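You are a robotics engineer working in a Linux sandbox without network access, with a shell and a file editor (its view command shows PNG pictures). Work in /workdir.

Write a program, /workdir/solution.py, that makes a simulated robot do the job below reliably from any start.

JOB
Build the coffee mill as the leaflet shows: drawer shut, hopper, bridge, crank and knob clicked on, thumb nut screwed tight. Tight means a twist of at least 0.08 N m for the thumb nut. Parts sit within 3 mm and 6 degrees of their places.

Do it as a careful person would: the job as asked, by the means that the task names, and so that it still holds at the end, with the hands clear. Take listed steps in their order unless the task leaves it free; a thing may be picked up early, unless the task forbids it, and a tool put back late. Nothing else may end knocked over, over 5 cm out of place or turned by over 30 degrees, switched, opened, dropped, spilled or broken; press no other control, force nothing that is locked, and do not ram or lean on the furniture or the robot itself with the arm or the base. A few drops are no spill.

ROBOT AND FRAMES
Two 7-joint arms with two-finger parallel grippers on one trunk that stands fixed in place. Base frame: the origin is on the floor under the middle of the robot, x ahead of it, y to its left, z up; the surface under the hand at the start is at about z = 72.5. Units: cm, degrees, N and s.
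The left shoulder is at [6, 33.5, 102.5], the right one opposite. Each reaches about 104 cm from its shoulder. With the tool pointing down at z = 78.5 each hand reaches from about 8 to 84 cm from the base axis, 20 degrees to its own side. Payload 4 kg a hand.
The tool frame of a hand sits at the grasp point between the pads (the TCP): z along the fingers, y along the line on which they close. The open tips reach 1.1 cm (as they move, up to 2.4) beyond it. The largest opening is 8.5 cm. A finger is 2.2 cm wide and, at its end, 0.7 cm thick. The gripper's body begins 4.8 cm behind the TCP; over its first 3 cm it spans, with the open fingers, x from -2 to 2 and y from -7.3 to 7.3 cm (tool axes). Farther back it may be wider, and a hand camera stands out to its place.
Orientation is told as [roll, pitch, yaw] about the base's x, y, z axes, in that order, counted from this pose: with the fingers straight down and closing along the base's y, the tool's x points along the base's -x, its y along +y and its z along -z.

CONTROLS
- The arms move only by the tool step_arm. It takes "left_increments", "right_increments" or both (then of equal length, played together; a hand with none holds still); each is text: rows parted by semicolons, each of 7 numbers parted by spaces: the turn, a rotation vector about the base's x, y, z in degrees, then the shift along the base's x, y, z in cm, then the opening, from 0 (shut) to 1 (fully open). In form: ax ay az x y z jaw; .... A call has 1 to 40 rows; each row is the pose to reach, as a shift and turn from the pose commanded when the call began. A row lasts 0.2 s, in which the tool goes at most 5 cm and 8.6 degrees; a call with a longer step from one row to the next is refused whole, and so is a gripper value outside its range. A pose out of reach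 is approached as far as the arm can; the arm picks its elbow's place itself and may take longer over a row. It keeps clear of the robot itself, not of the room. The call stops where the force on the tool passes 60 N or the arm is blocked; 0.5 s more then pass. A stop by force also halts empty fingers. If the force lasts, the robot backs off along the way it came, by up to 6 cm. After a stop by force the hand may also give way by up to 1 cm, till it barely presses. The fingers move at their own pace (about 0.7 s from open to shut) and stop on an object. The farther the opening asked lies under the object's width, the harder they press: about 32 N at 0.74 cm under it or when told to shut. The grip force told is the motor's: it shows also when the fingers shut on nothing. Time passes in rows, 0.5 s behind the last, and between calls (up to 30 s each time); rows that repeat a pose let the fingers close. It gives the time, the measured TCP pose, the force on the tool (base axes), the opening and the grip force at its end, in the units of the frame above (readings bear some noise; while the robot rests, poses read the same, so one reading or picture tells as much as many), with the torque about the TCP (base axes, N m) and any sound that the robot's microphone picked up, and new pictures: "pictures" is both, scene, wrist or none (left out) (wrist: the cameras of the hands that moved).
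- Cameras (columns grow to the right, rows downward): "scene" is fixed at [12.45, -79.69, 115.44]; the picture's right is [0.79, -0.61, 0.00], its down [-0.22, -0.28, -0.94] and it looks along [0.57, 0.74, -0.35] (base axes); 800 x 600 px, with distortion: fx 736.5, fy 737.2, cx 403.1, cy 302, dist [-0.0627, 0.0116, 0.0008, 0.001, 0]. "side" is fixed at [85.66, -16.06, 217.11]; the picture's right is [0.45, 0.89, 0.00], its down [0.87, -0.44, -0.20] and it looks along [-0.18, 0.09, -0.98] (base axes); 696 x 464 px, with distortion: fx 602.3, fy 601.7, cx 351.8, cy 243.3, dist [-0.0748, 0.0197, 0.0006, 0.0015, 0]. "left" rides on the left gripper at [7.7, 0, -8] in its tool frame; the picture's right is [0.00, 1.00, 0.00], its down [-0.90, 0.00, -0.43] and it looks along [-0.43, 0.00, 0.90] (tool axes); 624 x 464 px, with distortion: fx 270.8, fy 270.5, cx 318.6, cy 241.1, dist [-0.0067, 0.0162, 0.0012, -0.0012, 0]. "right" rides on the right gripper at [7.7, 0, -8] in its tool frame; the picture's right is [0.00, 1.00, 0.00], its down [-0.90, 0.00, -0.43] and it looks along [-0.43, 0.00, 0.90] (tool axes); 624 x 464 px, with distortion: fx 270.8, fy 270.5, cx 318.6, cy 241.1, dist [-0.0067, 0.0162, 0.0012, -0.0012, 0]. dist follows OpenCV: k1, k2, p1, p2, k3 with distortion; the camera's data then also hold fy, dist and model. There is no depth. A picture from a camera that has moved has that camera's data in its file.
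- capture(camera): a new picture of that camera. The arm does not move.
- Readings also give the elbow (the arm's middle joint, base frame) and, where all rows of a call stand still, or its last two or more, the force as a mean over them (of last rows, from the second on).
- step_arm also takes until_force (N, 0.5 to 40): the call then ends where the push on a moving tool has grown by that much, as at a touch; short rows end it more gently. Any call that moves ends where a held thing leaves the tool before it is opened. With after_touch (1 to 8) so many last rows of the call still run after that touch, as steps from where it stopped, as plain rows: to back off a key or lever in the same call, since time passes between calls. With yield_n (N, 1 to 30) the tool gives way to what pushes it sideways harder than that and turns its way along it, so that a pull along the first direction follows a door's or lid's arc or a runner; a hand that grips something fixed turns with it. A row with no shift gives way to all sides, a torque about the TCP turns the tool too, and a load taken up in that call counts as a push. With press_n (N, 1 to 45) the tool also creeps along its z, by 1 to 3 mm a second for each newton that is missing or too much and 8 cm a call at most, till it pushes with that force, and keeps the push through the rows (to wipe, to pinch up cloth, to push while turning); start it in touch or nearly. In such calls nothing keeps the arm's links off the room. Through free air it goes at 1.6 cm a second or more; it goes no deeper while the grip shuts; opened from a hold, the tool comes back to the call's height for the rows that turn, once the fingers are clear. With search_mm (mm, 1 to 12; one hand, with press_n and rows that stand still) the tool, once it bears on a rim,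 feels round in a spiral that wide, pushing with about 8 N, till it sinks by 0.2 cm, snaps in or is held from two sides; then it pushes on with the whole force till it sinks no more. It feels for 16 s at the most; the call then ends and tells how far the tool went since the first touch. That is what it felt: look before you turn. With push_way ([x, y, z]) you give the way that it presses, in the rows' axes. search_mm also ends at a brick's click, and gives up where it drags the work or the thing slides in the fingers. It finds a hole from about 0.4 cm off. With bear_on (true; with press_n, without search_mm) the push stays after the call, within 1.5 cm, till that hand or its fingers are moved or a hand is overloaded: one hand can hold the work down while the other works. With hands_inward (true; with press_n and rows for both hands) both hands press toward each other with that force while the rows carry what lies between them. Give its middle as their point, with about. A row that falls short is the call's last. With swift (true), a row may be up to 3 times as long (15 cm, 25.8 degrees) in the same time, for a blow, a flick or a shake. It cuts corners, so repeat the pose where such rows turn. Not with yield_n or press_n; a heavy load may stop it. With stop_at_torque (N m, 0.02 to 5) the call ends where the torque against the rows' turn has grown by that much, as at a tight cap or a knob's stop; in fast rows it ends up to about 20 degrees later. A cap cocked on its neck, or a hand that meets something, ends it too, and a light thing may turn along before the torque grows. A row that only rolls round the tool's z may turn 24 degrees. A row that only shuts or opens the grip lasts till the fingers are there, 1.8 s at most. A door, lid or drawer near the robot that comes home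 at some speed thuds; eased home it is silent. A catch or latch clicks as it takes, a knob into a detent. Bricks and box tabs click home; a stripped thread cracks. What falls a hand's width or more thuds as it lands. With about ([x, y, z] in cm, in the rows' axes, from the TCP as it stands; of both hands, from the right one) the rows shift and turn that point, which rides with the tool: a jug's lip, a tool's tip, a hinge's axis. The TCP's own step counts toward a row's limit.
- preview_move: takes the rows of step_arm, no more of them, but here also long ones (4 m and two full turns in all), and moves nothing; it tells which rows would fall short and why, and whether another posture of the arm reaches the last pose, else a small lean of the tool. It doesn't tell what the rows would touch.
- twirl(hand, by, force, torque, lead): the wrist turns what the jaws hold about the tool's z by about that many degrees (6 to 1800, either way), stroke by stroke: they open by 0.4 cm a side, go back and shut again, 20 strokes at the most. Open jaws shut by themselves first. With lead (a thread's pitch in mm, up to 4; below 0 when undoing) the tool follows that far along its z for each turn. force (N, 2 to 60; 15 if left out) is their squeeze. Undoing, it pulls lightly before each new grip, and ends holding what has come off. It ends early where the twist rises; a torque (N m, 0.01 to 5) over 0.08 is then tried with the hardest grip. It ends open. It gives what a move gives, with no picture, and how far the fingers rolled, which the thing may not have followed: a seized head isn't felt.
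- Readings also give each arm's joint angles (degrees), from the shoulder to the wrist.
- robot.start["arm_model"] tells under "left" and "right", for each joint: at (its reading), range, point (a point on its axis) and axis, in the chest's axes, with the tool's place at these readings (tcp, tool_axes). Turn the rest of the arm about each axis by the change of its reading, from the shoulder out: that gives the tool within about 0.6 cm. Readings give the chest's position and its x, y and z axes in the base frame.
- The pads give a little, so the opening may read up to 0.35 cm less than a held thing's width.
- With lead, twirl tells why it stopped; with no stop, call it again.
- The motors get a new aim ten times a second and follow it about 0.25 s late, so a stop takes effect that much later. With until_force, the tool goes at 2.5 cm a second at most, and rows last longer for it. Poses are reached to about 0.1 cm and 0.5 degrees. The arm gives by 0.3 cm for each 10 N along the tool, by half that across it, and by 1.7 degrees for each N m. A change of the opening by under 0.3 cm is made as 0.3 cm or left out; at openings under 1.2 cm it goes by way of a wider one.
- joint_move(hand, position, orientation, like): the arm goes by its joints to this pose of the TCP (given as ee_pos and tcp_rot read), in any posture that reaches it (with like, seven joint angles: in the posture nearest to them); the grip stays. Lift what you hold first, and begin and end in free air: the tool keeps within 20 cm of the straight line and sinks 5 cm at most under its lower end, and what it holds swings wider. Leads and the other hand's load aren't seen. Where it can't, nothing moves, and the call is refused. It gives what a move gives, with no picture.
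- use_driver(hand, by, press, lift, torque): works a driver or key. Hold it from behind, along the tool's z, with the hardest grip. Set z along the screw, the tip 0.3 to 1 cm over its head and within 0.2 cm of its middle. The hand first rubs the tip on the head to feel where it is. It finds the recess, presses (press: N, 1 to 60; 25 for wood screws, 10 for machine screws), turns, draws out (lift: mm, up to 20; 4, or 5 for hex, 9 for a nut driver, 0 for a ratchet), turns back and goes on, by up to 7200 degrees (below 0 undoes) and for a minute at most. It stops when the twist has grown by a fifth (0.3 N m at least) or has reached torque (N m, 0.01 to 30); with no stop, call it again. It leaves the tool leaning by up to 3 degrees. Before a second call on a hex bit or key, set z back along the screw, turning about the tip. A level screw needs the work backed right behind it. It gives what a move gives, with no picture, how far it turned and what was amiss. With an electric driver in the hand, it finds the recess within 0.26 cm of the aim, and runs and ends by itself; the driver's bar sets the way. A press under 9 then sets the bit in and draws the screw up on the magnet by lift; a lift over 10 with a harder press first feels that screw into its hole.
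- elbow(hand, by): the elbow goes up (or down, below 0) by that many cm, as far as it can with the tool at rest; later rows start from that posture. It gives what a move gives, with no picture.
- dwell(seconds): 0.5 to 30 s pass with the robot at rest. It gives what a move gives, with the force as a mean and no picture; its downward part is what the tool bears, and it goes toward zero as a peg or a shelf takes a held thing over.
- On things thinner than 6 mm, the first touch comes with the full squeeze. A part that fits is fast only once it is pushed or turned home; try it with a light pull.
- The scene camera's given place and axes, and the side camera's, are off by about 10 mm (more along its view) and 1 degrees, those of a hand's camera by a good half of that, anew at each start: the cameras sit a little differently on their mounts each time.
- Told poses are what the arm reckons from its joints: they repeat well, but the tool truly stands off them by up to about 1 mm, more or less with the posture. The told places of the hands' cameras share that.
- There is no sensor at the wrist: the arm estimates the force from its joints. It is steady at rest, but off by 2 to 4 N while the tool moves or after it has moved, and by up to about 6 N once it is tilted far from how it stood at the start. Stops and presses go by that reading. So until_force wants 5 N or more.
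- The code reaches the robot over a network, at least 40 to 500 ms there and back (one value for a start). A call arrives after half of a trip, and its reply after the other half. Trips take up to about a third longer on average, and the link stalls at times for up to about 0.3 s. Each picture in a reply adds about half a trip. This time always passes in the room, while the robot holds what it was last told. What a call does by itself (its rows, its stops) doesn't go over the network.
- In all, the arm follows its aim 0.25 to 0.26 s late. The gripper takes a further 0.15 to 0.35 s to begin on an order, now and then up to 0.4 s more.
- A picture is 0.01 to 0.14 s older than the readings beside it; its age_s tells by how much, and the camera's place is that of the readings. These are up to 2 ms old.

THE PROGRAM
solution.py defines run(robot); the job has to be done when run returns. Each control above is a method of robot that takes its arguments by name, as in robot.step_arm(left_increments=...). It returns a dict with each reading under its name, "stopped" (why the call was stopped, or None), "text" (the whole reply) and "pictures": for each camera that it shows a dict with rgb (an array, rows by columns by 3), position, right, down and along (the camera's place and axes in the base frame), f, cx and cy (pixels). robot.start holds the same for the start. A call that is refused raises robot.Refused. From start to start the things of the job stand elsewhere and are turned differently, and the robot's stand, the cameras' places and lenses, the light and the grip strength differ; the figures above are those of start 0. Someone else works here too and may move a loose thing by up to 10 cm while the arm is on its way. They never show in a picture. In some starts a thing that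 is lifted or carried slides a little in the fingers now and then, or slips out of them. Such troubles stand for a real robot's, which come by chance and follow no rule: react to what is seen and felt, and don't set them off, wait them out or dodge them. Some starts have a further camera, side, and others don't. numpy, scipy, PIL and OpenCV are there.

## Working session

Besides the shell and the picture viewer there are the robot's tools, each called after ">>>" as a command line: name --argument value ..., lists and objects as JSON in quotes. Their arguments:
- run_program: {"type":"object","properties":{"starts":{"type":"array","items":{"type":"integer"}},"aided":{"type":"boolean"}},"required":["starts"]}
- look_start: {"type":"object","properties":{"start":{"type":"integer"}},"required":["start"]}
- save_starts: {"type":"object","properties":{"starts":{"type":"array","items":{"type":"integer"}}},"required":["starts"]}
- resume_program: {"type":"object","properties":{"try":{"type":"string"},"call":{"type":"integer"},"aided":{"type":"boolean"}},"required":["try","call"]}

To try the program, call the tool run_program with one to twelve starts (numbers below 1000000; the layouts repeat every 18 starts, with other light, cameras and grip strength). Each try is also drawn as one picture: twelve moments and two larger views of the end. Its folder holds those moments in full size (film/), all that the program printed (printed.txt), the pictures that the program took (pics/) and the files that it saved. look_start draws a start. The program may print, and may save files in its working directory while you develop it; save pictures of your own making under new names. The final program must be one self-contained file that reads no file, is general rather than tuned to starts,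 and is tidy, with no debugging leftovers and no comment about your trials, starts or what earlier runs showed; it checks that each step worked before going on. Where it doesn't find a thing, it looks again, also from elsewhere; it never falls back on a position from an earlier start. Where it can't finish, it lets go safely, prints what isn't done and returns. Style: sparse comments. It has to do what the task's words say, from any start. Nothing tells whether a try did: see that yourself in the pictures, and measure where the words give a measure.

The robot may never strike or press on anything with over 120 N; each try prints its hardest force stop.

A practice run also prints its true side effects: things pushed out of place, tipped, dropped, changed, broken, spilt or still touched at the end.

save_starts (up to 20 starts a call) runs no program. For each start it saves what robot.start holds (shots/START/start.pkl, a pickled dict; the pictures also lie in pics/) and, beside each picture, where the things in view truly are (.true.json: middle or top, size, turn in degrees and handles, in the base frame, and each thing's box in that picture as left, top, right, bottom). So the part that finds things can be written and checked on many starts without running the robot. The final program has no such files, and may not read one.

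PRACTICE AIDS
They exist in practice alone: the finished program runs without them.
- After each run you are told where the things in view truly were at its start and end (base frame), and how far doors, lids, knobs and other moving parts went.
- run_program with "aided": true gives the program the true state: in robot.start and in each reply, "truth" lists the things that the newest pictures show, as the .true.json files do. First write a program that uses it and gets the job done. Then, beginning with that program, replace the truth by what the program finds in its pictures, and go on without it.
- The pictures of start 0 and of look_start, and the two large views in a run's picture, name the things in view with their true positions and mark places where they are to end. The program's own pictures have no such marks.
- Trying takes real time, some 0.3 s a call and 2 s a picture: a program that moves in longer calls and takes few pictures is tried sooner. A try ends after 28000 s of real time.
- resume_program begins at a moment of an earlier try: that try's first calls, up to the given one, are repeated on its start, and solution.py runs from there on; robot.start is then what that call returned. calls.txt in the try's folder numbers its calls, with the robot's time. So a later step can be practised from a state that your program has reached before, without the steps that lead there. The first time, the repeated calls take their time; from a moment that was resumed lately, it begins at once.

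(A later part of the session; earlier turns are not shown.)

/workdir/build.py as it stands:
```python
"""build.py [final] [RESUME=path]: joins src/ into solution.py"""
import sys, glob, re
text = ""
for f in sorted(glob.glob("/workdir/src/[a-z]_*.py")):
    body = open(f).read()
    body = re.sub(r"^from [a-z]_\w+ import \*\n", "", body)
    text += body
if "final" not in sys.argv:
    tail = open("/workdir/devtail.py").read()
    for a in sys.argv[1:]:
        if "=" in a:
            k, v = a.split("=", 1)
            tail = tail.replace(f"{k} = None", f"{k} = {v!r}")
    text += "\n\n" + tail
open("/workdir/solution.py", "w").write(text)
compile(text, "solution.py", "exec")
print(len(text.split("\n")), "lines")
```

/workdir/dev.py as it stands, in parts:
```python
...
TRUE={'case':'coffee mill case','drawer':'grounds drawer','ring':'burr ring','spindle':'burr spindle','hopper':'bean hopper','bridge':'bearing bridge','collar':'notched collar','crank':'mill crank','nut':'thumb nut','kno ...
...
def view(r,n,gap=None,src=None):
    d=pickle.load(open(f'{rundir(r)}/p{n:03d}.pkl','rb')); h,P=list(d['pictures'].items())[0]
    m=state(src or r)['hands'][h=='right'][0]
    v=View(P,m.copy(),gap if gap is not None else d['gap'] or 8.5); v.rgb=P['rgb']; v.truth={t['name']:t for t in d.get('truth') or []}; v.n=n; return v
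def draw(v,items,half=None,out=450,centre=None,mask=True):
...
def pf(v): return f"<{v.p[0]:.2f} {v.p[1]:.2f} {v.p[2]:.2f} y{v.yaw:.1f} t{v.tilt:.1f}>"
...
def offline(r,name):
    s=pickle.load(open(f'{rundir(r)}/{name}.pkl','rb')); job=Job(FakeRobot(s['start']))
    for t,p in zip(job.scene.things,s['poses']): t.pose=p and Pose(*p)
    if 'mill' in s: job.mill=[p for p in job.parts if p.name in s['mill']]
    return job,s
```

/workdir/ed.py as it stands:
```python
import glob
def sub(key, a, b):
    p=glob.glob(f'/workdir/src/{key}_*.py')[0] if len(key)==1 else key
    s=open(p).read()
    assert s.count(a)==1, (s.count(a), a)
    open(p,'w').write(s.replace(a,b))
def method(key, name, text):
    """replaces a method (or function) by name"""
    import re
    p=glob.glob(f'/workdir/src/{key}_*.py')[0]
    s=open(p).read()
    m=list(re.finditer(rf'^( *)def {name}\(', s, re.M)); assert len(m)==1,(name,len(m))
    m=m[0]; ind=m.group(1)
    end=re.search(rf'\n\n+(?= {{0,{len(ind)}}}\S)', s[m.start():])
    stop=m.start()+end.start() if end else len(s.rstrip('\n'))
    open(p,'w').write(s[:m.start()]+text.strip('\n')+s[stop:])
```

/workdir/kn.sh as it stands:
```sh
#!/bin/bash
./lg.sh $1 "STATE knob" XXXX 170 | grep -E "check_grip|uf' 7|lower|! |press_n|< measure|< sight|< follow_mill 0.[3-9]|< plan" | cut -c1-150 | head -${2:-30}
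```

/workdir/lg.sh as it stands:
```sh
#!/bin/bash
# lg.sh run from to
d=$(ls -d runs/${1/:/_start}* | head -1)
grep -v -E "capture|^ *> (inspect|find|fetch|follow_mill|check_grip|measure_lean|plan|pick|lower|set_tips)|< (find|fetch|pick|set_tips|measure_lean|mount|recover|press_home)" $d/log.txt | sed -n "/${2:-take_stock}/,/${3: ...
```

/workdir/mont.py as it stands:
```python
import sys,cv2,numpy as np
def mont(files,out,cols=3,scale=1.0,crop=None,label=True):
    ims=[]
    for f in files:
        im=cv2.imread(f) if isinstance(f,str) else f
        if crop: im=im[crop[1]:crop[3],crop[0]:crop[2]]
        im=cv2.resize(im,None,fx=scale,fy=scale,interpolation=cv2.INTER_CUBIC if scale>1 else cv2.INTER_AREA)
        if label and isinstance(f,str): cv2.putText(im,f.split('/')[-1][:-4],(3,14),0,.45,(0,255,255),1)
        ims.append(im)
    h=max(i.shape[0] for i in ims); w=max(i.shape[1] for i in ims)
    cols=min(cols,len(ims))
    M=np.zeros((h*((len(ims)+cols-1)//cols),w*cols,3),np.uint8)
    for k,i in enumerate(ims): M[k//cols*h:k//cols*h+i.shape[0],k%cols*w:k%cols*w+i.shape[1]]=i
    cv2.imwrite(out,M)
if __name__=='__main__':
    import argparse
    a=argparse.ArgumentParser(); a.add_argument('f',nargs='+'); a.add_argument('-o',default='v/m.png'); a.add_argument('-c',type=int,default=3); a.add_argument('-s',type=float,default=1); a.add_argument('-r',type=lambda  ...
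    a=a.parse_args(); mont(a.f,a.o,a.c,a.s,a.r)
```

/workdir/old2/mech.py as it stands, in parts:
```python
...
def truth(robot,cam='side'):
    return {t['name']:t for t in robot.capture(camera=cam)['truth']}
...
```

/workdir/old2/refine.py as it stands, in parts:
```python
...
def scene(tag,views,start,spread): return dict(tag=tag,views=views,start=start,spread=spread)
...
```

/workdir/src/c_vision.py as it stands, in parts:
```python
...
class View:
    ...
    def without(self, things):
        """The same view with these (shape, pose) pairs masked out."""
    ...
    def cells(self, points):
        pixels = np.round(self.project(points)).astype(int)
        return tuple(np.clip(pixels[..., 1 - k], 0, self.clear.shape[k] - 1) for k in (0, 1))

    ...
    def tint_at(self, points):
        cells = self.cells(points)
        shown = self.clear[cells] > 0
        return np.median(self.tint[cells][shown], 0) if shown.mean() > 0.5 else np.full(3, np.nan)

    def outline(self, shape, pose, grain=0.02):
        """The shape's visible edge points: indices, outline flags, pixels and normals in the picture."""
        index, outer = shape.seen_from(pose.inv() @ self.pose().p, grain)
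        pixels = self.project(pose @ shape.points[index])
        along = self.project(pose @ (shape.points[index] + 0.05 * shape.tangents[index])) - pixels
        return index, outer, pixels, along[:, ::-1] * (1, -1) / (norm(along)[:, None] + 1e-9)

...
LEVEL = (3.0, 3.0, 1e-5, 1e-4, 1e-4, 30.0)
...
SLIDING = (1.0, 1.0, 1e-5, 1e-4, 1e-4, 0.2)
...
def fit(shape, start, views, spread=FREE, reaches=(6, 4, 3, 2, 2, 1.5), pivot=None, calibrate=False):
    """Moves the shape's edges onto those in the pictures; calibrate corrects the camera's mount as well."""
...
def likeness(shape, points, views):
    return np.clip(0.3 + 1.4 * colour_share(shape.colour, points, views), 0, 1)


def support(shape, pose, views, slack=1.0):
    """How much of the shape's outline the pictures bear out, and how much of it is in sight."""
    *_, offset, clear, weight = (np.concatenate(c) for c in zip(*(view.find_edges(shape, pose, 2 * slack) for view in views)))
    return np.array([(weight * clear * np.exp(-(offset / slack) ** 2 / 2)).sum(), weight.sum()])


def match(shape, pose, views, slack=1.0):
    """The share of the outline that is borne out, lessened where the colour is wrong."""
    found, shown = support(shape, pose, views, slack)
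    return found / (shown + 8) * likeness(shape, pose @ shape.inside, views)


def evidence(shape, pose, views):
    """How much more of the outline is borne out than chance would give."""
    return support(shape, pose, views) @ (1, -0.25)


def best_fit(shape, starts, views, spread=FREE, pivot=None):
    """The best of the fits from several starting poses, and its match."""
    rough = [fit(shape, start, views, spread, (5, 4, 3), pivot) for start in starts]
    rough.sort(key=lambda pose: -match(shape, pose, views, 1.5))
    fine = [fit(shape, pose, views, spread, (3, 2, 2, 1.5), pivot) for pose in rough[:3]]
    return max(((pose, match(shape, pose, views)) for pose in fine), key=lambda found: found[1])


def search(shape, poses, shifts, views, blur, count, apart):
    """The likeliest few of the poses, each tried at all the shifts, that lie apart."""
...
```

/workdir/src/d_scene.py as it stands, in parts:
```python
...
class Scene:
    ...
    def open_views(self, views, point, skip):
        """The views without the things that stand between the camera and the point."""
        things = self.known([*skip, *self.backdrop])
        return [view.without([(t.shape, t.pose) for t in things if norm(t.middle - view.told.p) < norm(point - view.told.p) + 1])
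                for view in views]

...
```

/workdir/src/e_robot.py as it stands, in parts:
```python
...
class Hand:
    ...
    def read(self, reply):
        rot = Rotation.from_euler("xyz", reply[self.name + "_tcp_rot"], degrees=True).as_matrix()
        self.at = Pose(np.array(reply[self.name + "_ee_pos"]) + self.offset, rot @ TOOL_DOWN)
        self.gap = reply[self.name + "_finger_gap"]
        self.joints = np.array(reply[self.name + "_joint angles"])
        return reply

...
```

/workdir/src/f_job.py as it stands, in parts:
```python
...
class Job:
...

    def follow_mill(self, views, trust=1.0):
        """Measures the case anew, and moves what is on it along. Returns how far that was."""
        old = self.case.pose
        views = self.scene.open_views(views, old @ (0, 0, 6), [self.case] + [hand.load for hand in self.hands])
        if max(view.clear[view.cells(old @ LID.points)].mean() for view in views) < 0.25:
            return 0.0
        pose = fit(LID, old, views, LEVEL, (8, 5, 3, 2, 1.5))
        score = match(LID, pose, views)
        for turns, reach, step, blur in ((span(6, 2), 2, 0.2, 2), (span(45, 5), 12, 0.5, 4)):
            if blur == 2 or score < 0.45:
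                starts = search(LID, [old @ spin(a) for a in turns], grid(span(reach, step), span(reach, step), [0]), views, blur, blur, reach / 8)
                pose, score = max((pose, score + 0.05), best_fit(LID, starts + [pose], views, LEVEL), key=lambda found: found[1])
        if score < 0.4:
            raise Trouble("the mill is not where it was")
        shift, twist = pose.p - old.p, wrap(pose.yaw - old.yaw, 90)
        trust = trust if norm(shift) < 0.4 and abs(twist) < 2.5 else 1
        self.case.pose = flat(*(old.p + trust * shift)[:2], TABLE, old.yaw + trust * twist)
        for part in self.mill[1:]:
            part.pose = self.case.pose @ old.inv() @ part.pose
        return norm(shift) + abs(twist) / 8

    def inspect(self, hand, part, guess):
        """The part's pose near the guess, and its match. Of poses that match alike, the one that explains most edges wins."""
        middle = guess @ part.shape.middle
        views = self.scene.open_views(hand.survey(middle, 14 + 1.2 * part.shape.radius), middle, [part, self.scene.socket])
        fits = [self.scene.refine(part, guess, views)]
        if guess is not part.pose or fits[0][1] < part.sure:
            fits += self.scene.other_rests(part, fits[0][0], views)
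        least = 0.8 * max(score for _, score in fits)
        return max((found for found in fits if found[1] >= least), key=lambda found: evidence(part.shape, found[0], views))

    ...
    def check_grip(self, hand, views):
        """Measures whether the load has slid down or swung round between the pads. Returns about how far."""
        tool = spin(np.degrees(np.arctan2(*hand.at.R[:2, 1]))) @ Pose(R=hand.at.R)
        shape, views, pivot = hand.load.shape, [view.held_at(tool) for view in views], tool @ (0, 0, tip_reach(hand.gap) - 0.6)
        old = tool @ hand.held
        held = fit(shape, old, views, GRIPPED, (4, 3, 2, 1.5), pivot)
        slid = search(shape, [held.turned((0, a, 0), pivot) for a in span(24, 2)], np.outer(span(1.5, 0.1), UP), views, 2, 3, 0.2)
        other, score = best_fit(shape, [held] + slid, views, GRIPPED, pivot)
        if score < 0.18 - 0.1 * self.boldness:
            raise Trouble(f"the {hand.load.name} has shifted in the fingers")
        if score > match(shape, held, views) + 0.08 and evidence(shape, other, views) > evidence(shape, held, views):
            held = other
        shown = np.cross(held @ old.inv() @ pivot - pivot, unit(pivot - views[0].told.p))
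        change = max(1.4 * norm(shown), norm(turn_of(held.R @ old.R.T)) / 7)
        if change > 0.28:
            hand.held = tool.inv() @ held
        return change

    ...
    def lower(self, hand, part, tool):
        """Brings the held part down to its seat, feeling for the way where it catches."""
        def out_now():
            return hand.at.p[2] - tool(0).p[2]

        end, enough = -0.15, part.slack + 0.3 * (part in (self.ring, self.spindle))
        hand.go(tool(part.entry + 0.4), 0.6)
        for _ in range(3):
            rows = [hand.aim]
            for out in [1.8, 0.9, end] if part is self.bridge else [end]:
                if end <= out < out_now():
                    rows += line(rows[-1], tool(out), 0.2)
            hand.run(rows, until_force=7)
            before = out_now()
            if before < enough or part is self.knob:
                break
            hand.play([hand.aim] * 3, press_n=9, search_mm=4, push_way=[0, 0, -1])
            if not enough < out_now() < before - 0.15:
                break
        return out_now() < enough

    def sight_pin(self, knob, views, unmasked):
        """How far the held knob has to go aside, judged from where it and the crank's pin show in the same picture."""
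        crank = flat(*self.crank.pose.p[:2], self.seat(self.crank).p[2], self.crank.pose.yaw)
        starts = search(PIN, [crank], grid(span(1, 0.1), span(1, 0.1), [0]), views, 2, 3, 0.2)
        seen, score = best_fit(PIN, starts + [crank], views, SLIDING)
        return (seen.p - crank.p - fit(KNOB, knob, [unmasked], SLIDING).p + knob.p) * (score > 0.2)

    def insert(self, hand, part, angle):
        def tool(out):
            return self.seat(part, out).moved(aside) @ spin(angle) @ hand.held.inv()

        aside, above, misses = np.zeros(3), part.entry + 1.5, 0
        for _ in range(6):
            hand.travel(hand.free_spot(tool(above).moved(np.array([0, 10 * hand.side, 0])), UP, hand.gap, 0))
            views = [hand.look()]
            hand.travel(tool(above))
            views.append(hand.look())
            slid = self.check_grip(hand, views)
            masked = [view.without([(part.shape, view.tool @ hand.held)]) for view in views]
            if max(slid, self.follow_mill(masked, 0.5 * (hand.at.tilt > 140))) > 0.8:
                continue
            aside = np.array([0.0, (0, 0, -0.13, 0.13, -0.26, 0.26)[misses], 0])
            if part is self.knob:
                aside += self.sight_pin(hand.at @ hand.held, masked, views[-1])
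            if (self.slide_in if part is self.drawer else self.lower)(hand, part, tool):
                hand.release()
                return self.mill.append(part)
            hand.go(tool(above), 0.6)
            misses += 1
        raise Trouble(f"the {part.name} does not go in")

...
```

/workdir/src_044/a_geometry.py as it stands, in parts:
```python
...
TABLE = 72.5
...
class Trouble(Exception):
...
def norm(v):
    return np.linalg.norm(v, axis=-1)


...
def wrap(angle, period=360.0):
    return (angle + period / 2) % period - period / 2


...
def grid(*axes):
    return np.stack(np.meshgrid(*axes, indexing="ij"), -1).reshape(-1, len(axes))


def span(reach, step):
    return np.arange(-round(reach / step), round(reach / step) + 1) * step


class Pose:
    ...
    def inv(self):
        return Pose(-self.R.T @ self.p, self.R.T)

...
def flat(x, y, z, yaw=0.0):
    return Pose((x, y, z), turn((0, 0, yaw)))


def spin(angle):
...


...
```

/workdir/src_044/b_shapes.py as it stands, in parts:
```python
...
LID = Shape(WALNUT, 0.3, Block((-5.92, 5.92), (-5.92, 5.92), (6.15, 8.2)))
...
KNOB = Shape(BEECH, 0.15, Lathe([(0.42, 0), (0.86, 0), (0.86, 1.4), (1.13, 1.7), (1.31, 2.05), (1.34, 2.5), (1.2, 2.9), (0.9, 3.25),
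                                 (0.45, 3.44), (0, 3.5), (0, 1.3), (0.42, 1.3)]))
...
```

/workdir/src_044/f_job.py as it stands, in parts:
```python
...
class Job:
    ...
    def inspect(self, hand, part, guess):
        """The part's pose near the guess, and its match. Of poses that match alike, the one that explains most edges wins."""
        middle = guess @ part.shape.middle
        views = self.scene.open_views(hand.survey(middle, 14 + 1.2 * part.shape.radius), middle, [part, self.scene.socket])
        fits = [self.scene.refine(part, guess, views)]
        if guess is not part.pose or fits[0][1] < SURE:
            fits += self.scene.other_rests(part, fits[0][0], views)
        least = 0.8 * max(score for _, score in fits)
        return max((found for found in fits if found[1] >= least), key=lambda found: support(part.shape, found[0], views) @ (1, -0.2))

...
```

```bash
cd /workdir; for r in 037_start75 037_start76 042_start82; do echo == $r; awk '/^ *> (insert|measure|mount|place_case)/{ctx=$2" "$3" "$4} /> follow_mill/{v=$0} /< follow_mill/ && $3>0.4 {gsub(/  +/," ",v); print ctx, v, $3, $5,$6}' runs/$r/log.txt; done; grep -c . runs/037_start75/log.txt; grep -n "< follow_mill" runs/037_start75/log.txt | awk '{print $1,$4,$6,$7,$9}' | sed -n 1,16p | tr '\n' ';'
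```

```text
== 037_start75
insert right knob  > follow_mill [V408 V410] 0.00 0.52 <55.54 -11.19
insert right knob  > follow_mill [V436 V438] 0.00 0.93 <55.32 -10.37
measure right knob  > follow_mill [V450 V452] 1.50 <55.81 -11.71
== 037_start76
mount drawer   > follow_mill [V117 V119] 1.77 <51.07 -10.07
insert right nut  > follow_mill [V412 V414] 0.50 0.78 <51.34 -10.60
== 042_start82
mount drawer   > follow_mill [V177 V179] 4.27 <56.55 -4.53
insert left spindle  > follow_mill [V495 V497] 0.00 0.42 <44.95 -16.48
1155
127: 0.02 <53.59 -10.79 y-175.7;153: 0.26 <55.59 -11.54 y-89.4;191: 0.00 <55.59 -11.54 y-89.4;207: 0.18 <55.42 -11.50 y-89.4;228: 0.17 <55.59 -11.53 y-89.4;266: 0.06 <55.60 -11.52 y-89.3;283: 0.04 <55.64 -11.52 y-89.3;321: 0.05 <55.66 -11.50 y-89.2;338: 0.04 <55.68 -11.53 y-89.3;380: 0.23 <55.75 -11.60 y-89.1;399: 0.06 <55.77 -11.55 y-89.1;423: 0.04 <55.80 -11.53 y-89.1;466: 0.17 <55.72 -11.52 y-89.2;483: 0.09 <55.66 -11.53 y-89.4;508: 0.01 <55.67 -11.53 y-89.4;551: 0.19 <55.73 -11.58 y-89.3;
```

```bash
cd /workdir; export OMP_NUM_THREADS=1; python - <<'E'
from ed import *
method('c','evidence','''
def outdoes(shape, pose, other, views):
    """Whether the pose matches clearly better than the other, and not just by showing less of its outline."""
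    return (match(shape, pose, views) > match(shape, other, views) + 0.08
            and support(shape, pose, views)[0] > 1.08 * support(shape, other, views)[0])
''')
sub('f','evidence(part.shape, found[0], views))','support(part.shape, found[0], views) @ (1, -0.2))')
sub('f','''        if score > match(shape, held, views) + 0.08 and evidence(shape, other, views) > evidence(shape, held, views):
            held = other
''','''        held = other if outdoes(shape, other, held, views) else held
''')
method('f','follow_mill','''
    def follow_mill(self, views, trust=1.0):
        """Measures the case anew, and moves what is on it along. Returns how far that was."""
        old = self.case.pose
        views = self.scene.open_views(views, old @ (0, 0, 6), [self.case] + [hand.load for hand in self.hands])
        if max(view.clear[view.cells(old @ LID.points)].mean() for view in views) < 0.25:
            return 0.0
        pose = fit(LID, old, views, LEVEL, (8, 5, 3, 2, 1.5))
        for turns, reach, step, blur in ((span(6, 2), 2, 0.2, 2), (span(45, 5), 12, 0.5, 4)):
            starts = search(LID, [old @ spin(a) for a in turns], grid(span(reach, step), span(reach, step), [0]), views, blur, blur, reach / 8)
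            other = best_fit(LID, starts + [pose], views, LEVEL)[0]
            pose = other if outdoes(LID, other, pose, views) else pose
            if match(LID, pose, views) > 0.42:
                break
        if match(LID, pose, views) < 0.35:
            raise Trouble("the mill is not where it was")
        shift, twist = pose.p - old.p, wrap(pose.yaw - old.yaw, 90)
        if norm(shift) > 0.4 or abs(twist) > 2.5:
            if trust < 1 and not outdoes(LID, pose, old, views):
                return 0.0
            trust = 1
        self.case.pose = flat(*(old.p + trust * shift)[:2], TABLE, old.yaw + trust * twist)
        for part in self.mill[1:]:
            part.pose = self.case.pose @ old.inv() @ part.pose
        return norm(shift) + abs(twist) / 8
''')
sub('f','''        return (seen.p - crank.p - fit(KNOB, knob, [unmasked], SLIDING).p + knob.p) * (score > 0.2)''',
'''        if score < 0.25 - 0.1 * self.boldness:
            raise Trouble("the crank's pin was not seen")
        return (seen.p - crank.p - fit(KNOB, knob, [unmasked], SLIDING).p + knob.p) * (score > 0.25)''')
E
cat > t1.py <<'E'
from dev import *
for r,name,ns,gap,trust,case in (('46:96','knob',(439,441),2.65,0,None),('37:75','knob',(408,410),2.65,0,None),('37:75','knob',(436,438),2.65,0,None),('37:76','nut',(412,414),2.3,.5,None),('42:82','spindle',(495,497),1.0,0,None),
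   ('37:76','drawer',(117,119),8.5,1,None),('42:82','drawer',(177,179),8.5,1,None),('46:96','knob',(452,454),8.5,1,(61.39,-2.2,72.5,-89.9))):
    job,s=offline(r,'state_'+name)
    if case:
        old=job.case.pose; job.case.pose=flat(*case)
        for p in job.mill[1:]: p.pose=job.case.pose@old.inv()@p.pose
    vs=[view(r,n,gap=gap) for n in ns]; part=getattr(job,name)
    t=vs[-1].truth
    if gap<8:
        W=[]
        for v in vs:
            tt=v.truth.get(TRUE[name]); W.append(v.without([(part.shape,Pose(np.array(tt['centre'])-part.shape.middle))]) if tt else v)
        vs=W; job.left.load=part
    old=job.case.pose
    try: d=job.follow_mill(vs,trust)
    except Trouble as e: d=str(e)
    print(r,ns,pf(old),d,pf(job.case.pose),t.get('coffee mill case',{}).get('centre'),t.get('coffee mill case',{}).get('yaw'))
E
python t1.py
```

```text
46:96 (439, 441) <61.31 -0.20 72.50 y-90.0 t0.0> 0.12141606023061755 <61.31 -0.20 72.50 y-90.0 t0.0> [61.6, -0.4, 76.6] -90.0
37:75 (408, 410) <55.86 -11.53 72.50 y-89.2 t0.0> 0.5202136577538305 <55.54 -11.19 72.50 y-88.8 t0.0> [55.9, -11.6, 76.6] -89.0
37:75 (436, 438) <55.86 -11.53 72.50 y-89.2 t0.0> 1.3116980504360454 <55.33 -10.37 72.50 y-89.5 t0.0> [55.9, -11.6, 76.6] -89.0
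37:76 (412, 414) <51.45 -10.06 72.50 y-89.8 t0.0> 0.7712576684978905 <51.34 -10.60 72.50 y-91.6 t0.0> [51.5, -10.7, 76.6] -92.0
42:82 (495, 497) <44.89 -16.62 72.50 y-90.0 t0.0> 0.21872750569649968 <44.89 -16.62 72.50 y-90.0 t0.0> [45.3, -16.6, 76.6] -90.0
37:76 (117, 119) <49.30 -10.05 72.50 y-90.1 t0.0> 1.7717184229698801 <51.07 -10.07 72.50 y-90.1 t0.0> [51.4, -10.1, 76.6] -90.0
42:82 (177, 179) <52.28 -4.37 72.50 y-89.8 t0.0> 4.4067354420069655 <56.55 -4.53 72.50 y-90.9 t0.0> [56.9, -4.6, 76.6] -91.0
46:96 (452, 454) <61.39 -2.20 72.50 y-89.9 t0.0> 1.9669927429030576 <61.35 -0.30 72.50 y-89.4 t0.0> [61.6, -0.4, 76.6] -90.0
```

```bash
cd /workdir; export OMP_NUM_THREADS=1; python - <<'E'
from ed import *
sub('f','''            if max(slid, self.follow_mill(masked, 0.5 * (hand.at.tilt > 140))) > 0.8:
''','''            moved = 0 if part is self.knob else self.follow_mill(masked, 0.5 * (hand.at.tilt > 140))
            if max(slid, moved) > 0.8:
''')
E
./kn.sh 046:92 14; ./lg.sh 046:91 "STATE drawer" "STATE ring" 150 | grep -E "check_grip|slide|measure|STOP"; ./lg.sh 046:96 "STATE hopper" "STATE bridge" 170 | grep -E "check_grip|lower|measure|STOP|press|plan "
```

```text
 < plan [right knob H2.68 <-1.27 0.00 3.04 y180.0 t120.0> <61.31 -4.91 88.35 y110.4 t0.0>] pose <71.62 -25.39 74.12 y-108.3 t74.5>
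 < check_grip 0.29 CG knob moved [0.24 -0.04 -0.14] turned [-0.0 -2.0 -0.01] ERR [-0.01 -0.33 0.41] tilt 2/4 NOM [0.03 -0.31 0.13] tilt 0/4
 < sight_pin [0.01 -0.1 -0.0]
 #410 right 10 [('uf' 7)] [61.88 -6.15 91.18] [0.7 62.2 -69.2] F [-0.7 1.1 0.6] gap 2.68 STOP stopped in row 10 (right hand): the force on the tool ch
 < lower False pose <71.62 -25.39 74.12 y-108.3 t74.5>
 < check_grip 0.14 CG knob moved [0.0 0.0 0.0] turned [0.0 0.0 0.0] ERR [-0.06 -0.27 0.33] tilt 0/2 NOM [-0.06 -0.27 0.33] tilt 0/2
 < sight_pin [0.0 -0.11 -0.0]
 #417 right 10 [('uf' 7)] [61.9 -6.23 91.13] [0.2 61.9 -69.5] F [-0.7 1.5 0.5] gap 2.68 STOP stopped in row 10 (right hand): the force on the tool cha
 < lower False pose <71.62 -25.39 74.12 y-108.3 t74.5>
 < check_grip 0.17 CG knob moved [0.0 0.0 0.0] turned [0.0 0.0 0.0] ERR [-0.02 -0.27 0.41] tilt 0/2 NOM [-0.02 -0.27 0.41] tilt 0/2
 < sight_pin [-0.02 -0.24 -0.0]
 #424 right 10 [('uf' 7)] [61.9 -6.39 91.07] [0.6 62.7 -69.0] F [0.0 3.3 0.7] gap 2.68 STOP stopped in row 10 (right hand): the force on the tool chan
 < lower True pose <71.62 -25.39 74.12 y-108.3 t74.5>
 < measure 0.27 pose <61.28 -5.09 88.13 y-90.6 t0.3> seat <61.29 -4.95 87.90 y-89.6 t0.0> ERR [-0.11 -0.2 0.17] tilt 0/1
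 < check_grip 0.48 CG drawer moved [-0.03 0.15 0.29] turned [0.21 3.34 0.0] ERR [0.02 -0.07 -0.26] tilt 3/0 NOM [0.05 0.09 0.03] tilt 0/0
 > slide_in left drawer tool
 < slide_in True pose <61.55 14.69 73.30 y7.5 t0.0>
 > measure left drawer
 < measure 4.77 pose <52.78 -0.79 73.70 y-91.2 t0.0> seat <57.55 -0.82 73.70 y-91.2 t0.0> ERR [-0.08 -0.05 0.08] tilt 0/3
 > measure left drawer
 < measure 0.14 pose <57.55 -0.76 73.70 y-91.1 t0.0> seat <57.65 -0.85 73.70 y-91.2 t0.0> ERR [-0.0 0.08 -0.02] tilt 0/0
 < plan [right hopper H0.4 <-3.37 2.78 5.14 y-175.1 t164.0> <61.27 -0.43 81.15 y70.7 t0.0>] pose <77.98 -21.80 72.79 y1.3 t11.8>
 < check_grip 0.66 CG hopper moved [-0.07 -0.05 0.55] turned [0.22 4.58 0.51] ERR [0.12 0.27 -0.36] tilt 5/8 NOM [0.16 0.2 0.19] tilt 0/8
 < lower True pose <77.98 -21.80 72.79 y1.3 t11.8>
 > measure right hopper
 < measure 0.22 pose <61.26 -0.22 80.91 y-95.0 t0.7> seat <61.28 -0.19 80.70 y-89.9 t0.0> ERR [-0.05 0.19 0.11] tilt 1/0
 > press_home right hopper
 #268 right 7 [('press_n' 18)] [61.33 -0.27 86.21] [0.3 -0.4 -19.9] F [-4.2 -3.4 18.3] gap 7.8 
 #269 right 7 [('press_n' 28)] [61.38 -0.2 86.16] [0.6 -0.7 -19.9] F [-7.5 -1.7 25.3] gap 7.57 heard: snap
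 #270 right 1 [61.35 -0.19 87.03] [0.2 -0.7 -20.0] F [-2.4 0.3 -0.2] gap 8.15 STOP stopped in row 1 (right hand): the held thing left the tool; the commanded pose is now 
 > measure right hopper
 < measure 0.09 pose <61.28 -0.19 80.78 y-88.4 t0.4> seat <61.30 -0.15 80.70 y-89.7 t0.0> ERR [-0.03 0.22 0.08] tilt 0/0
```

```bash
cd /workdir; python - <<'E'
from ed import *
sub('f','0.3 * (part in (self.ring, self.spindle))','0.3 * (part in (self.ring, self.spindle, self.knob))')
E
python build.py
```

```text
1709 lines
```

>>> run_program --starts '[97,101,104,105,106,107]' --aided true

```text
start 97: the program ran to its end; ended at 1205 s after 509 calls; force stops 0; side effects: none; picture: runs/047_start97/film.png
truly, at the start (base frame, cm): coffee mill case middle [69.5, -4.1, 76.6], turned -105.0 degrees; grounds drawer middle [50.0, 15.4, 75.3], turned 53.0 degrees; burr ring middle [59.7, 29.8, 74.8], turned 156.0 degrees; burr spindle middle [72.7, 21.8, 79.1], turned -93.0 degrees; notched collar middle [56.2, -37.7, 73.7], turned 88.0 degrees; bean hopper middle [77.7, -18.8, 75.0], turned 86.0 degrees; bearing bridge middle [64.1, 17.8, 74.0], turned 28.0 degrees; mill crank middle [70.8, -30.8, 74.4], turned 12.0 degrees; thumb nut middle [51.8, -20.0, 74.2], turned 118.0 degrees; crank knob middle [61.5, -30.8, 74.5], turned -154.0 degrees; green prep board middle [62.5, -29.6, 72.9], turned -85.0 degrees; cream prep board middle [63.0, 27.8, 73.4], turned -93.0 degrees; yellow beaker middle [73.5, -50.0, 76.9], turned -90.0 degrees
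truly, at the end (base frame, cm): coffee mill case middle [62.5, -4.0, 76.6], turned -90.0 degrees; grounds drawer middle [59.8, -4.0, 75.9], turned -90.0 degrees; burr ring middle [62.2, -4.0, 80.2], turned -158.0 degrees; burr spindle middle [62.2, -4.0, 83.5], turned -60.0 degrees; notched collar middle [62.2, -4.0, 86.5], turned 29.0 degrees; bean hopper middle [62.2, -4.0, 82.7], turned 131.0 degrees; bearing bridge middle [62.2, -4.0, 85.1], turned 90.0 degrees; mill crank middle [62.1, -7.9, 88.0], turned -90.0 degrees; thumb nut middle [62.2, -4.1, 89.1], turned -174.0 degrees; crank knob middle [62.1, -11.9, 89.6], turned -59.0 degrees; green prep board middle [62.5, -29.6, 72.9], turned -85.0 degrees; cream prep board middle [63.0, 27.8, 73.4], turned -93.0 degrees
Trouble: the bridge has moved.
Trouble: the crank slipped out of the fingers.
Trouble: the crank slipped out of the fingers.
The coffee mill is built.
calls 509 t 1205.3 cpu 168

start 101: the program ran to its end; ended at 927 s after 398 calls; force stops 0; side effects: none; picture: runs/047_start101/film.png
truly, at the start (base frame, cm): coffee mill case middle [63.2, -2.6, 76.6], turned 44.0 degrees; grounds drawer middle [44.5, 17.6, 75.5], turned -143.0 degrees; burr ring middle [48.4, 34.2, 74.8], turned 38.0 degrees; burr spindle middle [68.8, 19.0, 79.1], turned -89.0 degrees; notched collar middle [42.0, -35.2, 73.7], turned -138.0 degrees; bean hopper middle [64.9, -21.4, 75.3], turned -126.0 degrees; bearing bridge middle [59.4, 27.0, 74.3], turned 26.0 degrees; mill crank middle [71.9, -35.0, 74.1], turned -121.0 degrees; thumb nut middle [48.9, -21.0, 74.2], turned -160.0 degrees; crank knob middle [48.1, -29.1, 74.5], turned -125.0 degrees; green prep board middle [56.6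, -29.7, 72.9], turned -97.0 degrees; cream prep board middle [58.8, 24.4, 73.4], turned -89.0 degrees; yellow beaker middle [68.5, -50.0, 76.9], turned -90.0 degrees; green beaker middle [78.0, -45.5, 76.9], turned -90.0 degrees
truly, at the end (base frame, cm): coffee mill case middle [58.4, -4.1, 76.6], turned -90.0 degrees; grounds drawer middle [55.7, -4.1, 75.9], turned -90.0 degrees; burr ring middle [58.1, -4.1, 80.2], turned 86.0 degrees; burr spindle middle [58.1, -4.1, 83.5], turned -23.0 degrees; notched collar middle [58.1, -4.1, 86.5], turned -108.0 degrees; bean hopper middle [58.1, -4.1, 82.7], turned -103.0 degrees; bearing bridge middle [58.1, -4.1, 85.1], turned 90.0 degrees; mill crank middle [57.9, -8.0, 88.0], turned -92.0 degrees; thumb nut middle [58.1, -4.2, 89.1], turned -134.0 degrees; crank knob middle [57.8, -12.0, 89.6], turned -42.0 degrees; green prep board middle [56.6, -29.7, 72.9], turned -97.0 degrees; cream prep board middle [58.8, 24.4, 73.4], turned -89.0 degrees; yellow beaker middle [68.5, -50.0, 76.9], turned -90.0 degrees
The coffee mill is built.
calls 398 t 927.2 cpu 99

start 104: the program ran to its end; ended at 959 s after 410 calls; force stops 0; side effects: none; picture: runs/047_start104/film.png
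truly, at the start (base frame, cm): coffee mill case middle [61.5, 3.4, 76.6], turned -165.0 degrees; grounds drawer middle [40.5, 15.1, 75.5], turned 73.0 degrees; burr ring middle [49.3, 27.7, 74.8], turned 102.0 degrees; burr spindle middle [61.3, 19.7, 79.1], turned -89.0 degrees; notched collar middle [50.5, -35.9, 73.7], turned 47.0 degrees; bean hopper middle [65.2, -27.9, 75.3], turned -146.0 degrees; bearing bridge middle [66.8, 24.6, 74.0], turned 103.0 degrees; mill crank middle [36.8, -13.0, 73.6], turned 12.0 degrees; thumb nut middle [39.2, -37.3, 73.8], turned 146.0 degrees; crank knob middle [44.1, -26.2, 74.5], turned -105.0 degrees; cream prep board middle [51.2, 24.9, 73.4], turned -89.0 degrees; coffee mill leaflet middle [85.0, 7.7, 85.8], turned -91.0 degrees; green prep board middle [55.2, -28.1, 72.9], turned -89.0 degrees
truly, at the end (base frame, cm): coffee mill case middle [53.6, -1.7, 76.6], turned -89.0 degrees; grounds drawer middle [50.9, -1.8, 75.9], turned -89.0 degrees; burr ring middle [53.3, -1.8, 80.2], turned 157.0 degrees; burr spindle middle [53.3, -1.8, 83.5], turned -47.0 degrees; notched collar middle [53.3, -1.8, 86.5], turned 23.0 degrees; bean hopper middle [53.3, -1.7, 82.7], turned -122.0 degrees; bearing bridge middle [53.3, -1.7, 85.1], turned 91.0 degrees; mill crank middle [53.3, -5.6, 88.0], turned -91.0 degrees; thumb nut middle [53.3, -1.8, 89.1], turned 94.0 degrees; crank knob middle [53.2, -9.7, 89.6], turned -39.0 degrees; cream prep board middle [51.2, 24.9, 73.4], turned -89.0 degrees; green prep board middle [55.2, -28.1, 72.9], turned -89.0 degrees; yellow beaker middle [63.5, -50.0, 76.9], turned -90.0 degrees
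The coffee mill is built.
calls 410 t 958.8 cpu 104

start 105: the program ran to its end; ended at 1265 s after 517 calls; force stops 0; side effects: none; picture: runs/047_start105/film.png
truly, at the start (base frame, cm): coffee mill case middle [73.5, 16.2, 76.6], turned -179.0 degrees; grounds drawer middle [55.6, 25.0, 75.3], turned -102.0 degrees; burr ring middle [74.3, 40.1, 74.8], turned 77.0 degrees; burr spindle middle [72.5, 32.0, 79.1], turned -90.0 degrees; notched collar middle [74.9, -23.6, 73.7], turned -103.0 degrees; bean hopper middle [77.5, -11.0, 75.1], turned 63.0 degrees; bearing bridge middle [49.8, 50.0, 74.0], turned 158.0 degrees; mill crank middle [62.2, -15.5, 74.4], turned 81.0 degrees; thumb nut middle [49.9, -11.2, 74.2], turned -27.0 degrees; crank knob middle [56.7, -22.2, 74.5], turned 37.0 degrees; cream prep board middle [62.5, 37.5, 73.4], turned -90.0 degrees; green prep board middle [62.4, -20.0, 72.9], turned -85.0 degrees
truly, at the end (base frame, cm): coffee mill case middle [61.5, 2.7, 76.6], turned -89.0 degrees; grounds drawer middle [58.8, 2.6, 75.9], turned -89.0 degrees; burr ring middle [61.2, 2.7, 80.2], turned 114.0 degrees; burr spindle middle [61.2, 2.7, 83.5], turned -34.0 degrees; notched collar middle [61.2, 2.7, 86.5], turned -17.0 degrees; bean hopper middle [61.2, 2.7, 82.7], turned 141.0 degrees; bearing bridge middle [61.2, 2.7, 85.1], turned 91.0 degrees; mill crank middle [61.1, -1.2, 88.0], turned -92.0 degrees; thumb nut middle [61.2, 2.6, 89.1], turned -75.0 degrees; crank knob middle [61.0, -5.2, 89.6], turned -57.0 degrees; cream prep board middle [62.5, 37.5, 73.4], turned -90.0 degrees
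The coffee mill is built.
calls 517 t 1264.5 cpu 221

start 106: the program ran to its end; ended at 1038 s after 440 calls; force stops 0; side effects: none; picture: runs/047_start106/film.png
truly, at the start (base frame, cm): coffee mill case middle [57.5, 10.3, 76.6], turned 160.0 degrees; grounds drawer middle [36.2, 21.9, 75.5], turned 93.0 degrees; burr ring middle [36.8, 42.3, 74.8], turned -44.0 degrees; burr spindle middle [57.2, 27.1, 79.1], turned -87.0 degrees; notched collar middle [46.3, -28.4, 73.7], turned -143.0 degrees; bean hopper middle [61.9, -8.3, 75.1], turned 110.0 degrees; bearing bridge middle [45.5, 35.9, 74.3], turned -110.0 degrees; mill crank middle [63.9, -21.4, 74.1], turned 115.0 degrees; thumb nut middle [33.1, -10.5, 73.9], turned 102.0 degrees; crank knob middle [35.9, -18.2, 74.5], turned -5.0 degrees; cream prep board middle [46.9, 32.1, 73.4], turned -87.0 degrees; green prep board middle [48.3, -19.9, 72.9], turned -93.0 degrees; coffee mill leaflet middle [83.9, 2.0, 85.8], turned -82.0 degrees; green beaker middle [68.0, -40.5, 76.9], turned -90.0 degrees; yellow beaker middle [58.5, -45.0, 76.9], turned -90.0 degrees
truly, at the end (base frame, cm): coffee mill case middle [48.4, 4.6, 76.6], turned -90.0 degrees; grounds drawer middle [45.7, 4.6, 75.9], turned -90.0 degrees; burr ring middle [48.1, 4.6, 80.2], turned -19.0 degrees; burr spindle middle [48.1, 4.6, 83.5], turned -30.0 degrees; notched collar middle [48.1, 4.6, 86.5], turned -139.0 degrees; bean hopper middle [48.1, 4.6, 82.7], turned 69.0 degrees; bearing bridge middle [48.1, 4.6, 85.1], turned -90.0 degrees; mill crank middle [48.2, 0.8, 88.0], turned -88.0 degrees; thumb nut middle [48.1, 4.5, 89.1], turned 52.0 degrees; crank knob middle [48.4, -3.3,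 89.6], turned -51.0 degrees; cream prep board middle [46.9, 32.1, 73.4], turned -87.0 degrees; yellow beaker middle [58.5, -45.0, 76.9], turned -90.0 degrees; yellow beaker lid middle [57.5, -55.5, 73.5], turned -90.0 degrees; green prep board middle [48.3, -19.9, 72.9], turned -93.0 degrees; green beaker middle [68.0, -40.5, 76.9], turned -90.0 degrees; green beaker lid middle [57.5, -65.0, 73.5], turned -90.0 degrees
Trouble: the fingers did not get hold of the collar.
The coffee mill is built.
calls 440 t 1037.7 cpu 104

start 107: the program ran to its end; ended at 1326 s after 497 calls; force stops 0; side effects: none; picture: runs/047_start107/film.png
truly, at the start (base frame, cm): coffee mill case middle [52.8, 2.9, 76.6], turned -130.0 degrees; grounds drawer middle [34.9, 24.3, 75.5], turned -70.0 degrees; burr ring middle [32.3, 36.0, 74.5], turned -63.0 degrees; burr spindle middle [58.4, 25.4, 79.1], turned -90.0 degrees; notched collar middle [44.2, -9.0, 73.5], turned 1.0 degrees; bean hopper middle [56.4, -32.1, 75.1], turned 178.0 degrees; bearing bridge middle [62.8, 20.2, 74.0], turned 162.0 degrees; mill crank middle [39.5, -23.1, 74.4], turned 76.0 degrees; thumb nut middle [57.6, -14.8, 74.2], turned 153.0 degrees; crank knob middle [40.9, -33.2, 74.1], turned -113.0 degrees; green prep board middle [47.2, -20.3, 72.9], turned -89.0 degrees; cream prep board middle [48.4, 30.9, 73.4], turned -90.0 degrees; yellow beaker middle [58.5, -45.0, 76.9], turned -90.0 degrees; green beaker middle [68.0, -40.5, 76.9], turned -90.0 degrees; coffee mill leaflet middle [82.0, 14.6, 85.8], turned -95.0 degrees; purple beaker middle [77.5, -45.0, 76.9], turned -90.0 degrees
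truly, at the end (base frame, cm): coffee mill case middle [52.8, 6.6, 76.6], turned -91.0 degrees; grounds drawer middle [50.1, 6.6, 75.9], turned -91.0 degrees; burr ring middle [52.6, 6.6, 80.2], turned -11.0 degrees; burr spindle middle [52.6, 6.6, 83.5], turned -38.0 degrees; notched collar middle [52.5, 6.6, 86.5], turned 32.0 degrees; bean hopper middle [52.5, 6.6, 82.7], turned -53.0 degrees; bearing bridge middle [52.5, 6.6, 85.1], turned 89.0 degrees; mill crank middle [52.4, 2.7, 88.0], turned -93.0 degrees; thumb nut middle [52.5, 6.5, 89.1], turned 134.0 degrees; crank knob middle [52.2, -1.3, 89.6], turned -37.0 degrees; cream prep board middle [48.4, 30.9, 73.4], turned -90.0 degrees; yellow beaker middle [58.5, -45.0, 76.9], turned -90.0 degrees; green prep board middle [47.2, -20.3, 72.9], turned -89.0 degrees; yellow beaker lid middle [57.5, -55.5, 73.5], turned -90.0 degrees; green beaker middle [68.0, -40.5, 76.9], turned -90.0 degrees; green beaker lid middle [57.5, -65.0, 73.5], turned -90.0 degrees
Trouble: the mill is not where it was.
Trouble: the mill is not where it was.
Trouble: the mill is not where it was.
Trouble: the mill is not where it was.
Trouble: the mill is not where it was.
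Trouble: the mill is not where it was.
Not done: drawer
calls 497 t 1325.9 cpu 121
```

```bash
cd /workdir; python sm.py 47 | cut -c1-170; grep -n -B8 "! follow_mill" runs/047_start107/log.txt | grep -E "best_fit|> follow|> measure|> mount" | cut -c1-120 | head -24
```

```text
== 047_start101
  254 .42 CG collar moved [-0.02 -0.07 0.12] turned [0.0 -2.96 0.0] ERR [-0.08 -0.13 -0.15] tilt 3/3 NOM [-0.04 -0.08 -0.03] tilt 0/3
  312 .75 CG nut moved [0.0 -0.08 0.25] turned [0.01 -5.25 0.0] ERR [-0.08 -0.23 -0.24] tilt 6/5 NOM [-0.01 -0.2 0.0] tilt 0/5
== 047_start104
  377 .39 CG knob moved [0.04 -0.04 -0.04] turned [0.02 -2.7 0.03] ERR [0.1 0.05 0.22] tilt 3/2 NOM [0.13 0.08 0.17] tilt 0/2
== 047_start105
  230 .76 CG hopper moved [-0.07 -0.08 0.5] turned [0.1 5.25 0.64] ERR [0.09 0.24 -0.21] tilt 5/6 NOM [0.18 0.07 0.27] tilt 0/6
  395 .15 CG crank moved [0.0 0.0 0.0] turned [0.0 0.0 0.0] ERR [0.01 0.32 -0.05] tilt 0/0 NOM [0.01 0.32 -0.05] tilt 0/0
  484 .27 CG knob moved [0.0 0.0 0.0] turned [0.0 0.0 0.0] ERR [0.07 0.21 0.11] tilt 0/1 NOM [0.07 0.21 0.11] tilt 0/1
== 047_start106
  247 ! pick: the fingers did not get hold of the collar
  341 .39 CG nut moved [-0.06 0.0 0.11] turned [-0.0 2.7 -0.0] ERR [-0.09 -0.03 -0.1] tilt 3/2 NOM [-0.1 -0.04 0.02] tilt 0/2
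  395 .32 CG knob moved [0.07 -0.01 -0.04] turned [0.01 -2.27 0.03] ERR [-0.11 -0.05 0.13] tilt 2/1 NOM [-0.11 -0.03 0.06] tilt 0/1
== 047_start107
  250 .67 CG collar moved [-0.01 -0.02 0.17] turned [0.01 4.66 0.0] ERR [0.11 -0.14 -0.08] tilt 5/3 NOM [0.15 -0.16 0.08] tilt 0/3
  309 ! follow_mill: the mill is not where it was
  336 ! follow_mill: the mill is not where it was
  363 ! follow_mill: the mill is not where it was
  475 ! follow_mill: the mill is not where it was
  485 ! follow_mill: the mill is not where it was
  495 ! follow_mill: the mill is not where it was
== 047_start97
  213 ! pick: the bridge has moved
  #303 step_arm right 14  t=613.7  0.0 STOP stopped in row 13 (right hand): the held thing left the tool; the commanded pose is now the measured one hea
  303 ! insert: the crank slipped out of the fingers
  327 ! insert: the crank slipped out of the fingers
  464 .31 CG knob moved [0.16 -0.04 -0.06] turned [0.02 -2.17 0.07] ERR [0.05 -0.16 0.31] tilt 2/1 NOM [0.09 -0.14 0.13] tilt 0/1
643-        best_fit <0.01 -0.03 -2.58 y0.0 t0.8> 0.75
645-      > follow_mill [V307 V309] 0.50
646-        best_fit <52.77 6.55 72.50 y-90.5 t0.0> 0.35
647-        best_fit <52.77 6.55 72.50 y-90.5 t0.0> 0.35
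701-        best_fit <-0.01 -0.03 -2.68 y45.0 t0.7> 0.67
703-      > follow_mill [V334 V336] 0.50
704-        best_fit <52.72 6.60 72.50 y-90.8 t0.0> 0.33
705-        best_fit <52.72 6.60 72.50 y-90.8 t0.0> 0.33
759-        best_fit <-0.01 -0.03 -2.70 y-45.0 t0.5> 0.63
761-      > follow_mill [V361 V363] 0.50
762-        best_fit <52.75 6.64 72.50 y-90.7 t0.0> 0.35
763-        best_fit <52.78 11.81 72.50 y-89.8 t0.0> 0.35
1012-    > follow_mill [V473 V475]
1013-      best_fit <50.74 6.66 72.50 y-91.4 t0.0> 0.36
1014-      best_fit <50.48 6.66 72.50 y-91.4 t0.0> 0.39
1032-  > measure left drawer
1037-    > follow_mill [V483 V485]
1038-      best_fit <50.44 6.65 72.50 y-91.2 t0.0> 0.38
1039-      best_fit <52.48 6.61 72.50 y-91.0 t0.0> 0.34
1057-  > measure left drawer
1062-    > follow_mill [V493 V495]
1063-      best_fit <52.47 6.60 72.50 y-91.0 t0.0> 0.30
1064-      best_fit <49.90 6.65 72.50 y-91.4 t0.0> 0.37
```

```bash
cd /workdir; export OMP_NUM_THREADS=1; cat > t1.py <<'E'
from dev import *
job,s=offline('47:107','state_knob')
old=job.case.pose; ims=[]
for ns,gap in (((334,336),2.9),((493,495),8.5)):
    vs=[view('47:107',n,gap=gap) for n in ns]
    W=job.scene.open_views(vs,old@(0,0,6),[job.case,job.knob])
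    p=fit(LID,old,W,LEVEL,(8,5,3,2,1.5))
    print(pf(p),match(LID,p,W),support(LID,p,W),likeness(LID,p@LID.inside,W),[w.tint_at(p@LID.inside) for w in W])
    ims+=[draw(w,[(LID,p)],out=400) for w in W]
cv2.imwrite('v/m.png',np.hstack(ims))
E
python t1.py; for r in runs/04[467]*; do echo $r $(grep -A1 "> follow_mill" $r/log.txt | grep best_fit | awk '{print $NF}' | sort | sed -n '1p;3p;10p' | tr '\n' ' '); done
```

```text
<52.72 6.60 72.50 y-90.8 t0.0> 0.3242047154943295 [133.71 204.55] 0.5153846 [array([nan, nan, nan]), array([nan, nan, nan])]
<52.48 6.60 72.50 y-91.0 t0.0> 0.29506577596298933 [131.82 204.2 ] 0.47500002 [array([nan, nan, nan]), array([nan, nan, nan])]
runs/044_start80 0.56 0.59 0.66
runs/044_start85 0.49 0.57 0.66
runs/046_start91 0.56 0.59 0.62
runs/046_start92 0.51 0.53 0.59
runs/046_start96 0.49 0.53 0.55
runs/047_start101 0.54 0.57 0.62
runs/047_start104 0.47 0.58 0.61
runs/047_start105 0.48 0.57 0.62
runs/047_start106 0.42 0.58 0.64
runs/047_start107 0.30 0.35 0.46
runs/047_start97 0.43 0.50 0.62
```

View /workdir/v/m.png

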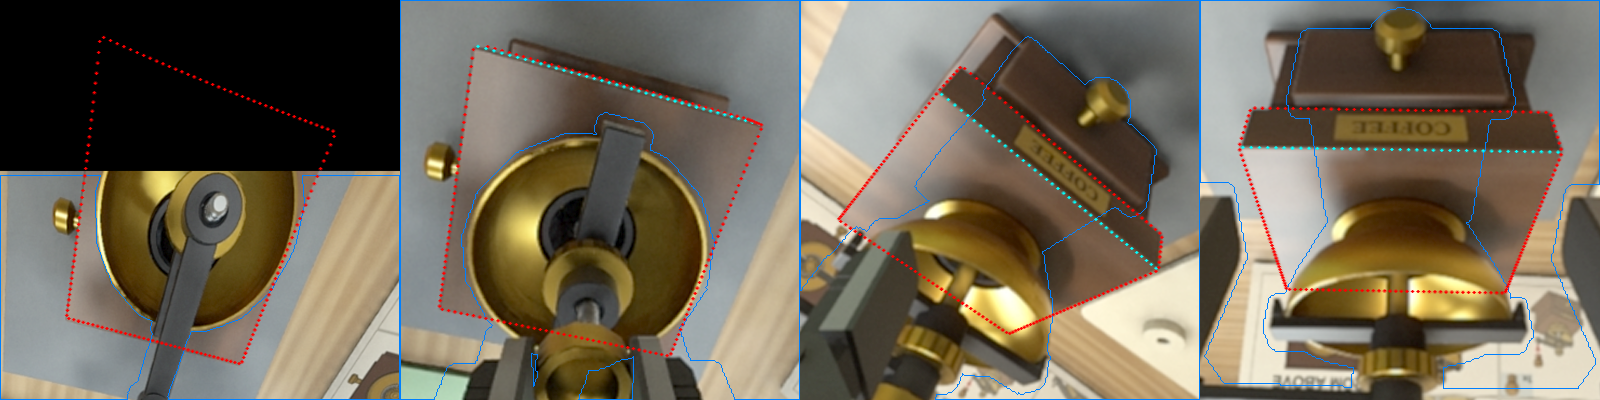

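```bash
cd /workdir; export OMP_NUM_THREADS=1; cat > t1.py <<'E'
from dev import *
import re
for d in sorted(glob.glob('runs/04[467]*')):
    r=d[5:].replace('_start',':'); log=open(d+'/log.txt').read()
    job,s=offline(r,'state_bridge'); old=job.case.pose
    log=log[log.index('STATE bridge'):]
    T=[];sh=[]
    for m in list(re.finditer(r'> follow_mill \[V(\d+) V(\d+)\]',log))[:14]:
        W=job.scene.open_views([view(r,int(n)) for n in m.groups()],old@(0,0,6),[job.case])
        t=np.concatenate([w.tint[w.cells(old@LID.inside)][w.clear[w.cells(old@LID.inside)]>0] for w in W]); T.append(t); sh.append(len(t))
    t=np.concatenate(T); print(r,np.percentile(t,[10,30,50,90],axis=0).T.round(2).tolist(),min(sh),int(np.median(sh)))
E
python t1.py
```

```text
044:80 [[0.16, 0.22, 0.26, 0.41], [-0.4, -0.26, -0.19, -0.08], [3.44, 3.8, 4.12, 4.78]] 17 25
044:85 [[0.31, 0.35, 0.37, 0.45], [-0.39, -0.32, -0.28, -0.21], [3.9, 4.14, 4.37, 4.63]] 35 35
046:91 [[0.21, 0.27, 0.31, 0.44], [-0.43, -0.26, -0.2, -0.1], [3.55, 3.91, 4.15, 4.9]] 17 22
046:92 [[0.19, 0.23, 0.26, 0.36], [-0.36, -0.26, -0.23, -0.18], [3.81, 4.03, 4.26, 4.89]] 19 26
046:96 [[0.21, 0.28, 0.31, 0.4], [-0.38, -0.26, -0.23, -0.14], [4.14, 4.27, 4.41, 4.75]] 18 24
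047:101 [[0.15, 0.23, 0.28, 0.37], [-0.31, -0.25, -0.22, -0.1], [4.02, 4.23, 4.43, 4.83]] 19 24
047:104 [[0.19, 0.23, 0.26, 0.34], [-0.25, -0.2, -0.18, -0.11], [3.92, 4.15, 4.3, 4.71]] 19 24
047:105 [[0.2, 0.24, 0.26, 0.35], [-0.27, -0.19, -0.17, -0.11], [3.98, 4.22, 4.36, 4.68]] 19 24
047:106 [[0.17, 0.22, 0.25, 0.34], [-0.27, -0.2, -0.16, -0.09], [3.92, 4.12, 4.32, 4.81]] 19 25
047:107 [[0.11, 0.17, 0.2, 0.33], [-0.33, -0.23, -0.18, -0.09], [3.8, 4.09, 4.25, 4.82]] 19 23
047:97 [[0.16, 0.2, 0.23, 0.34], [-0.3, -0.19, -0.16, -0.08], [3.93, 4.2, 4.37, 4.74]] 19 24
```

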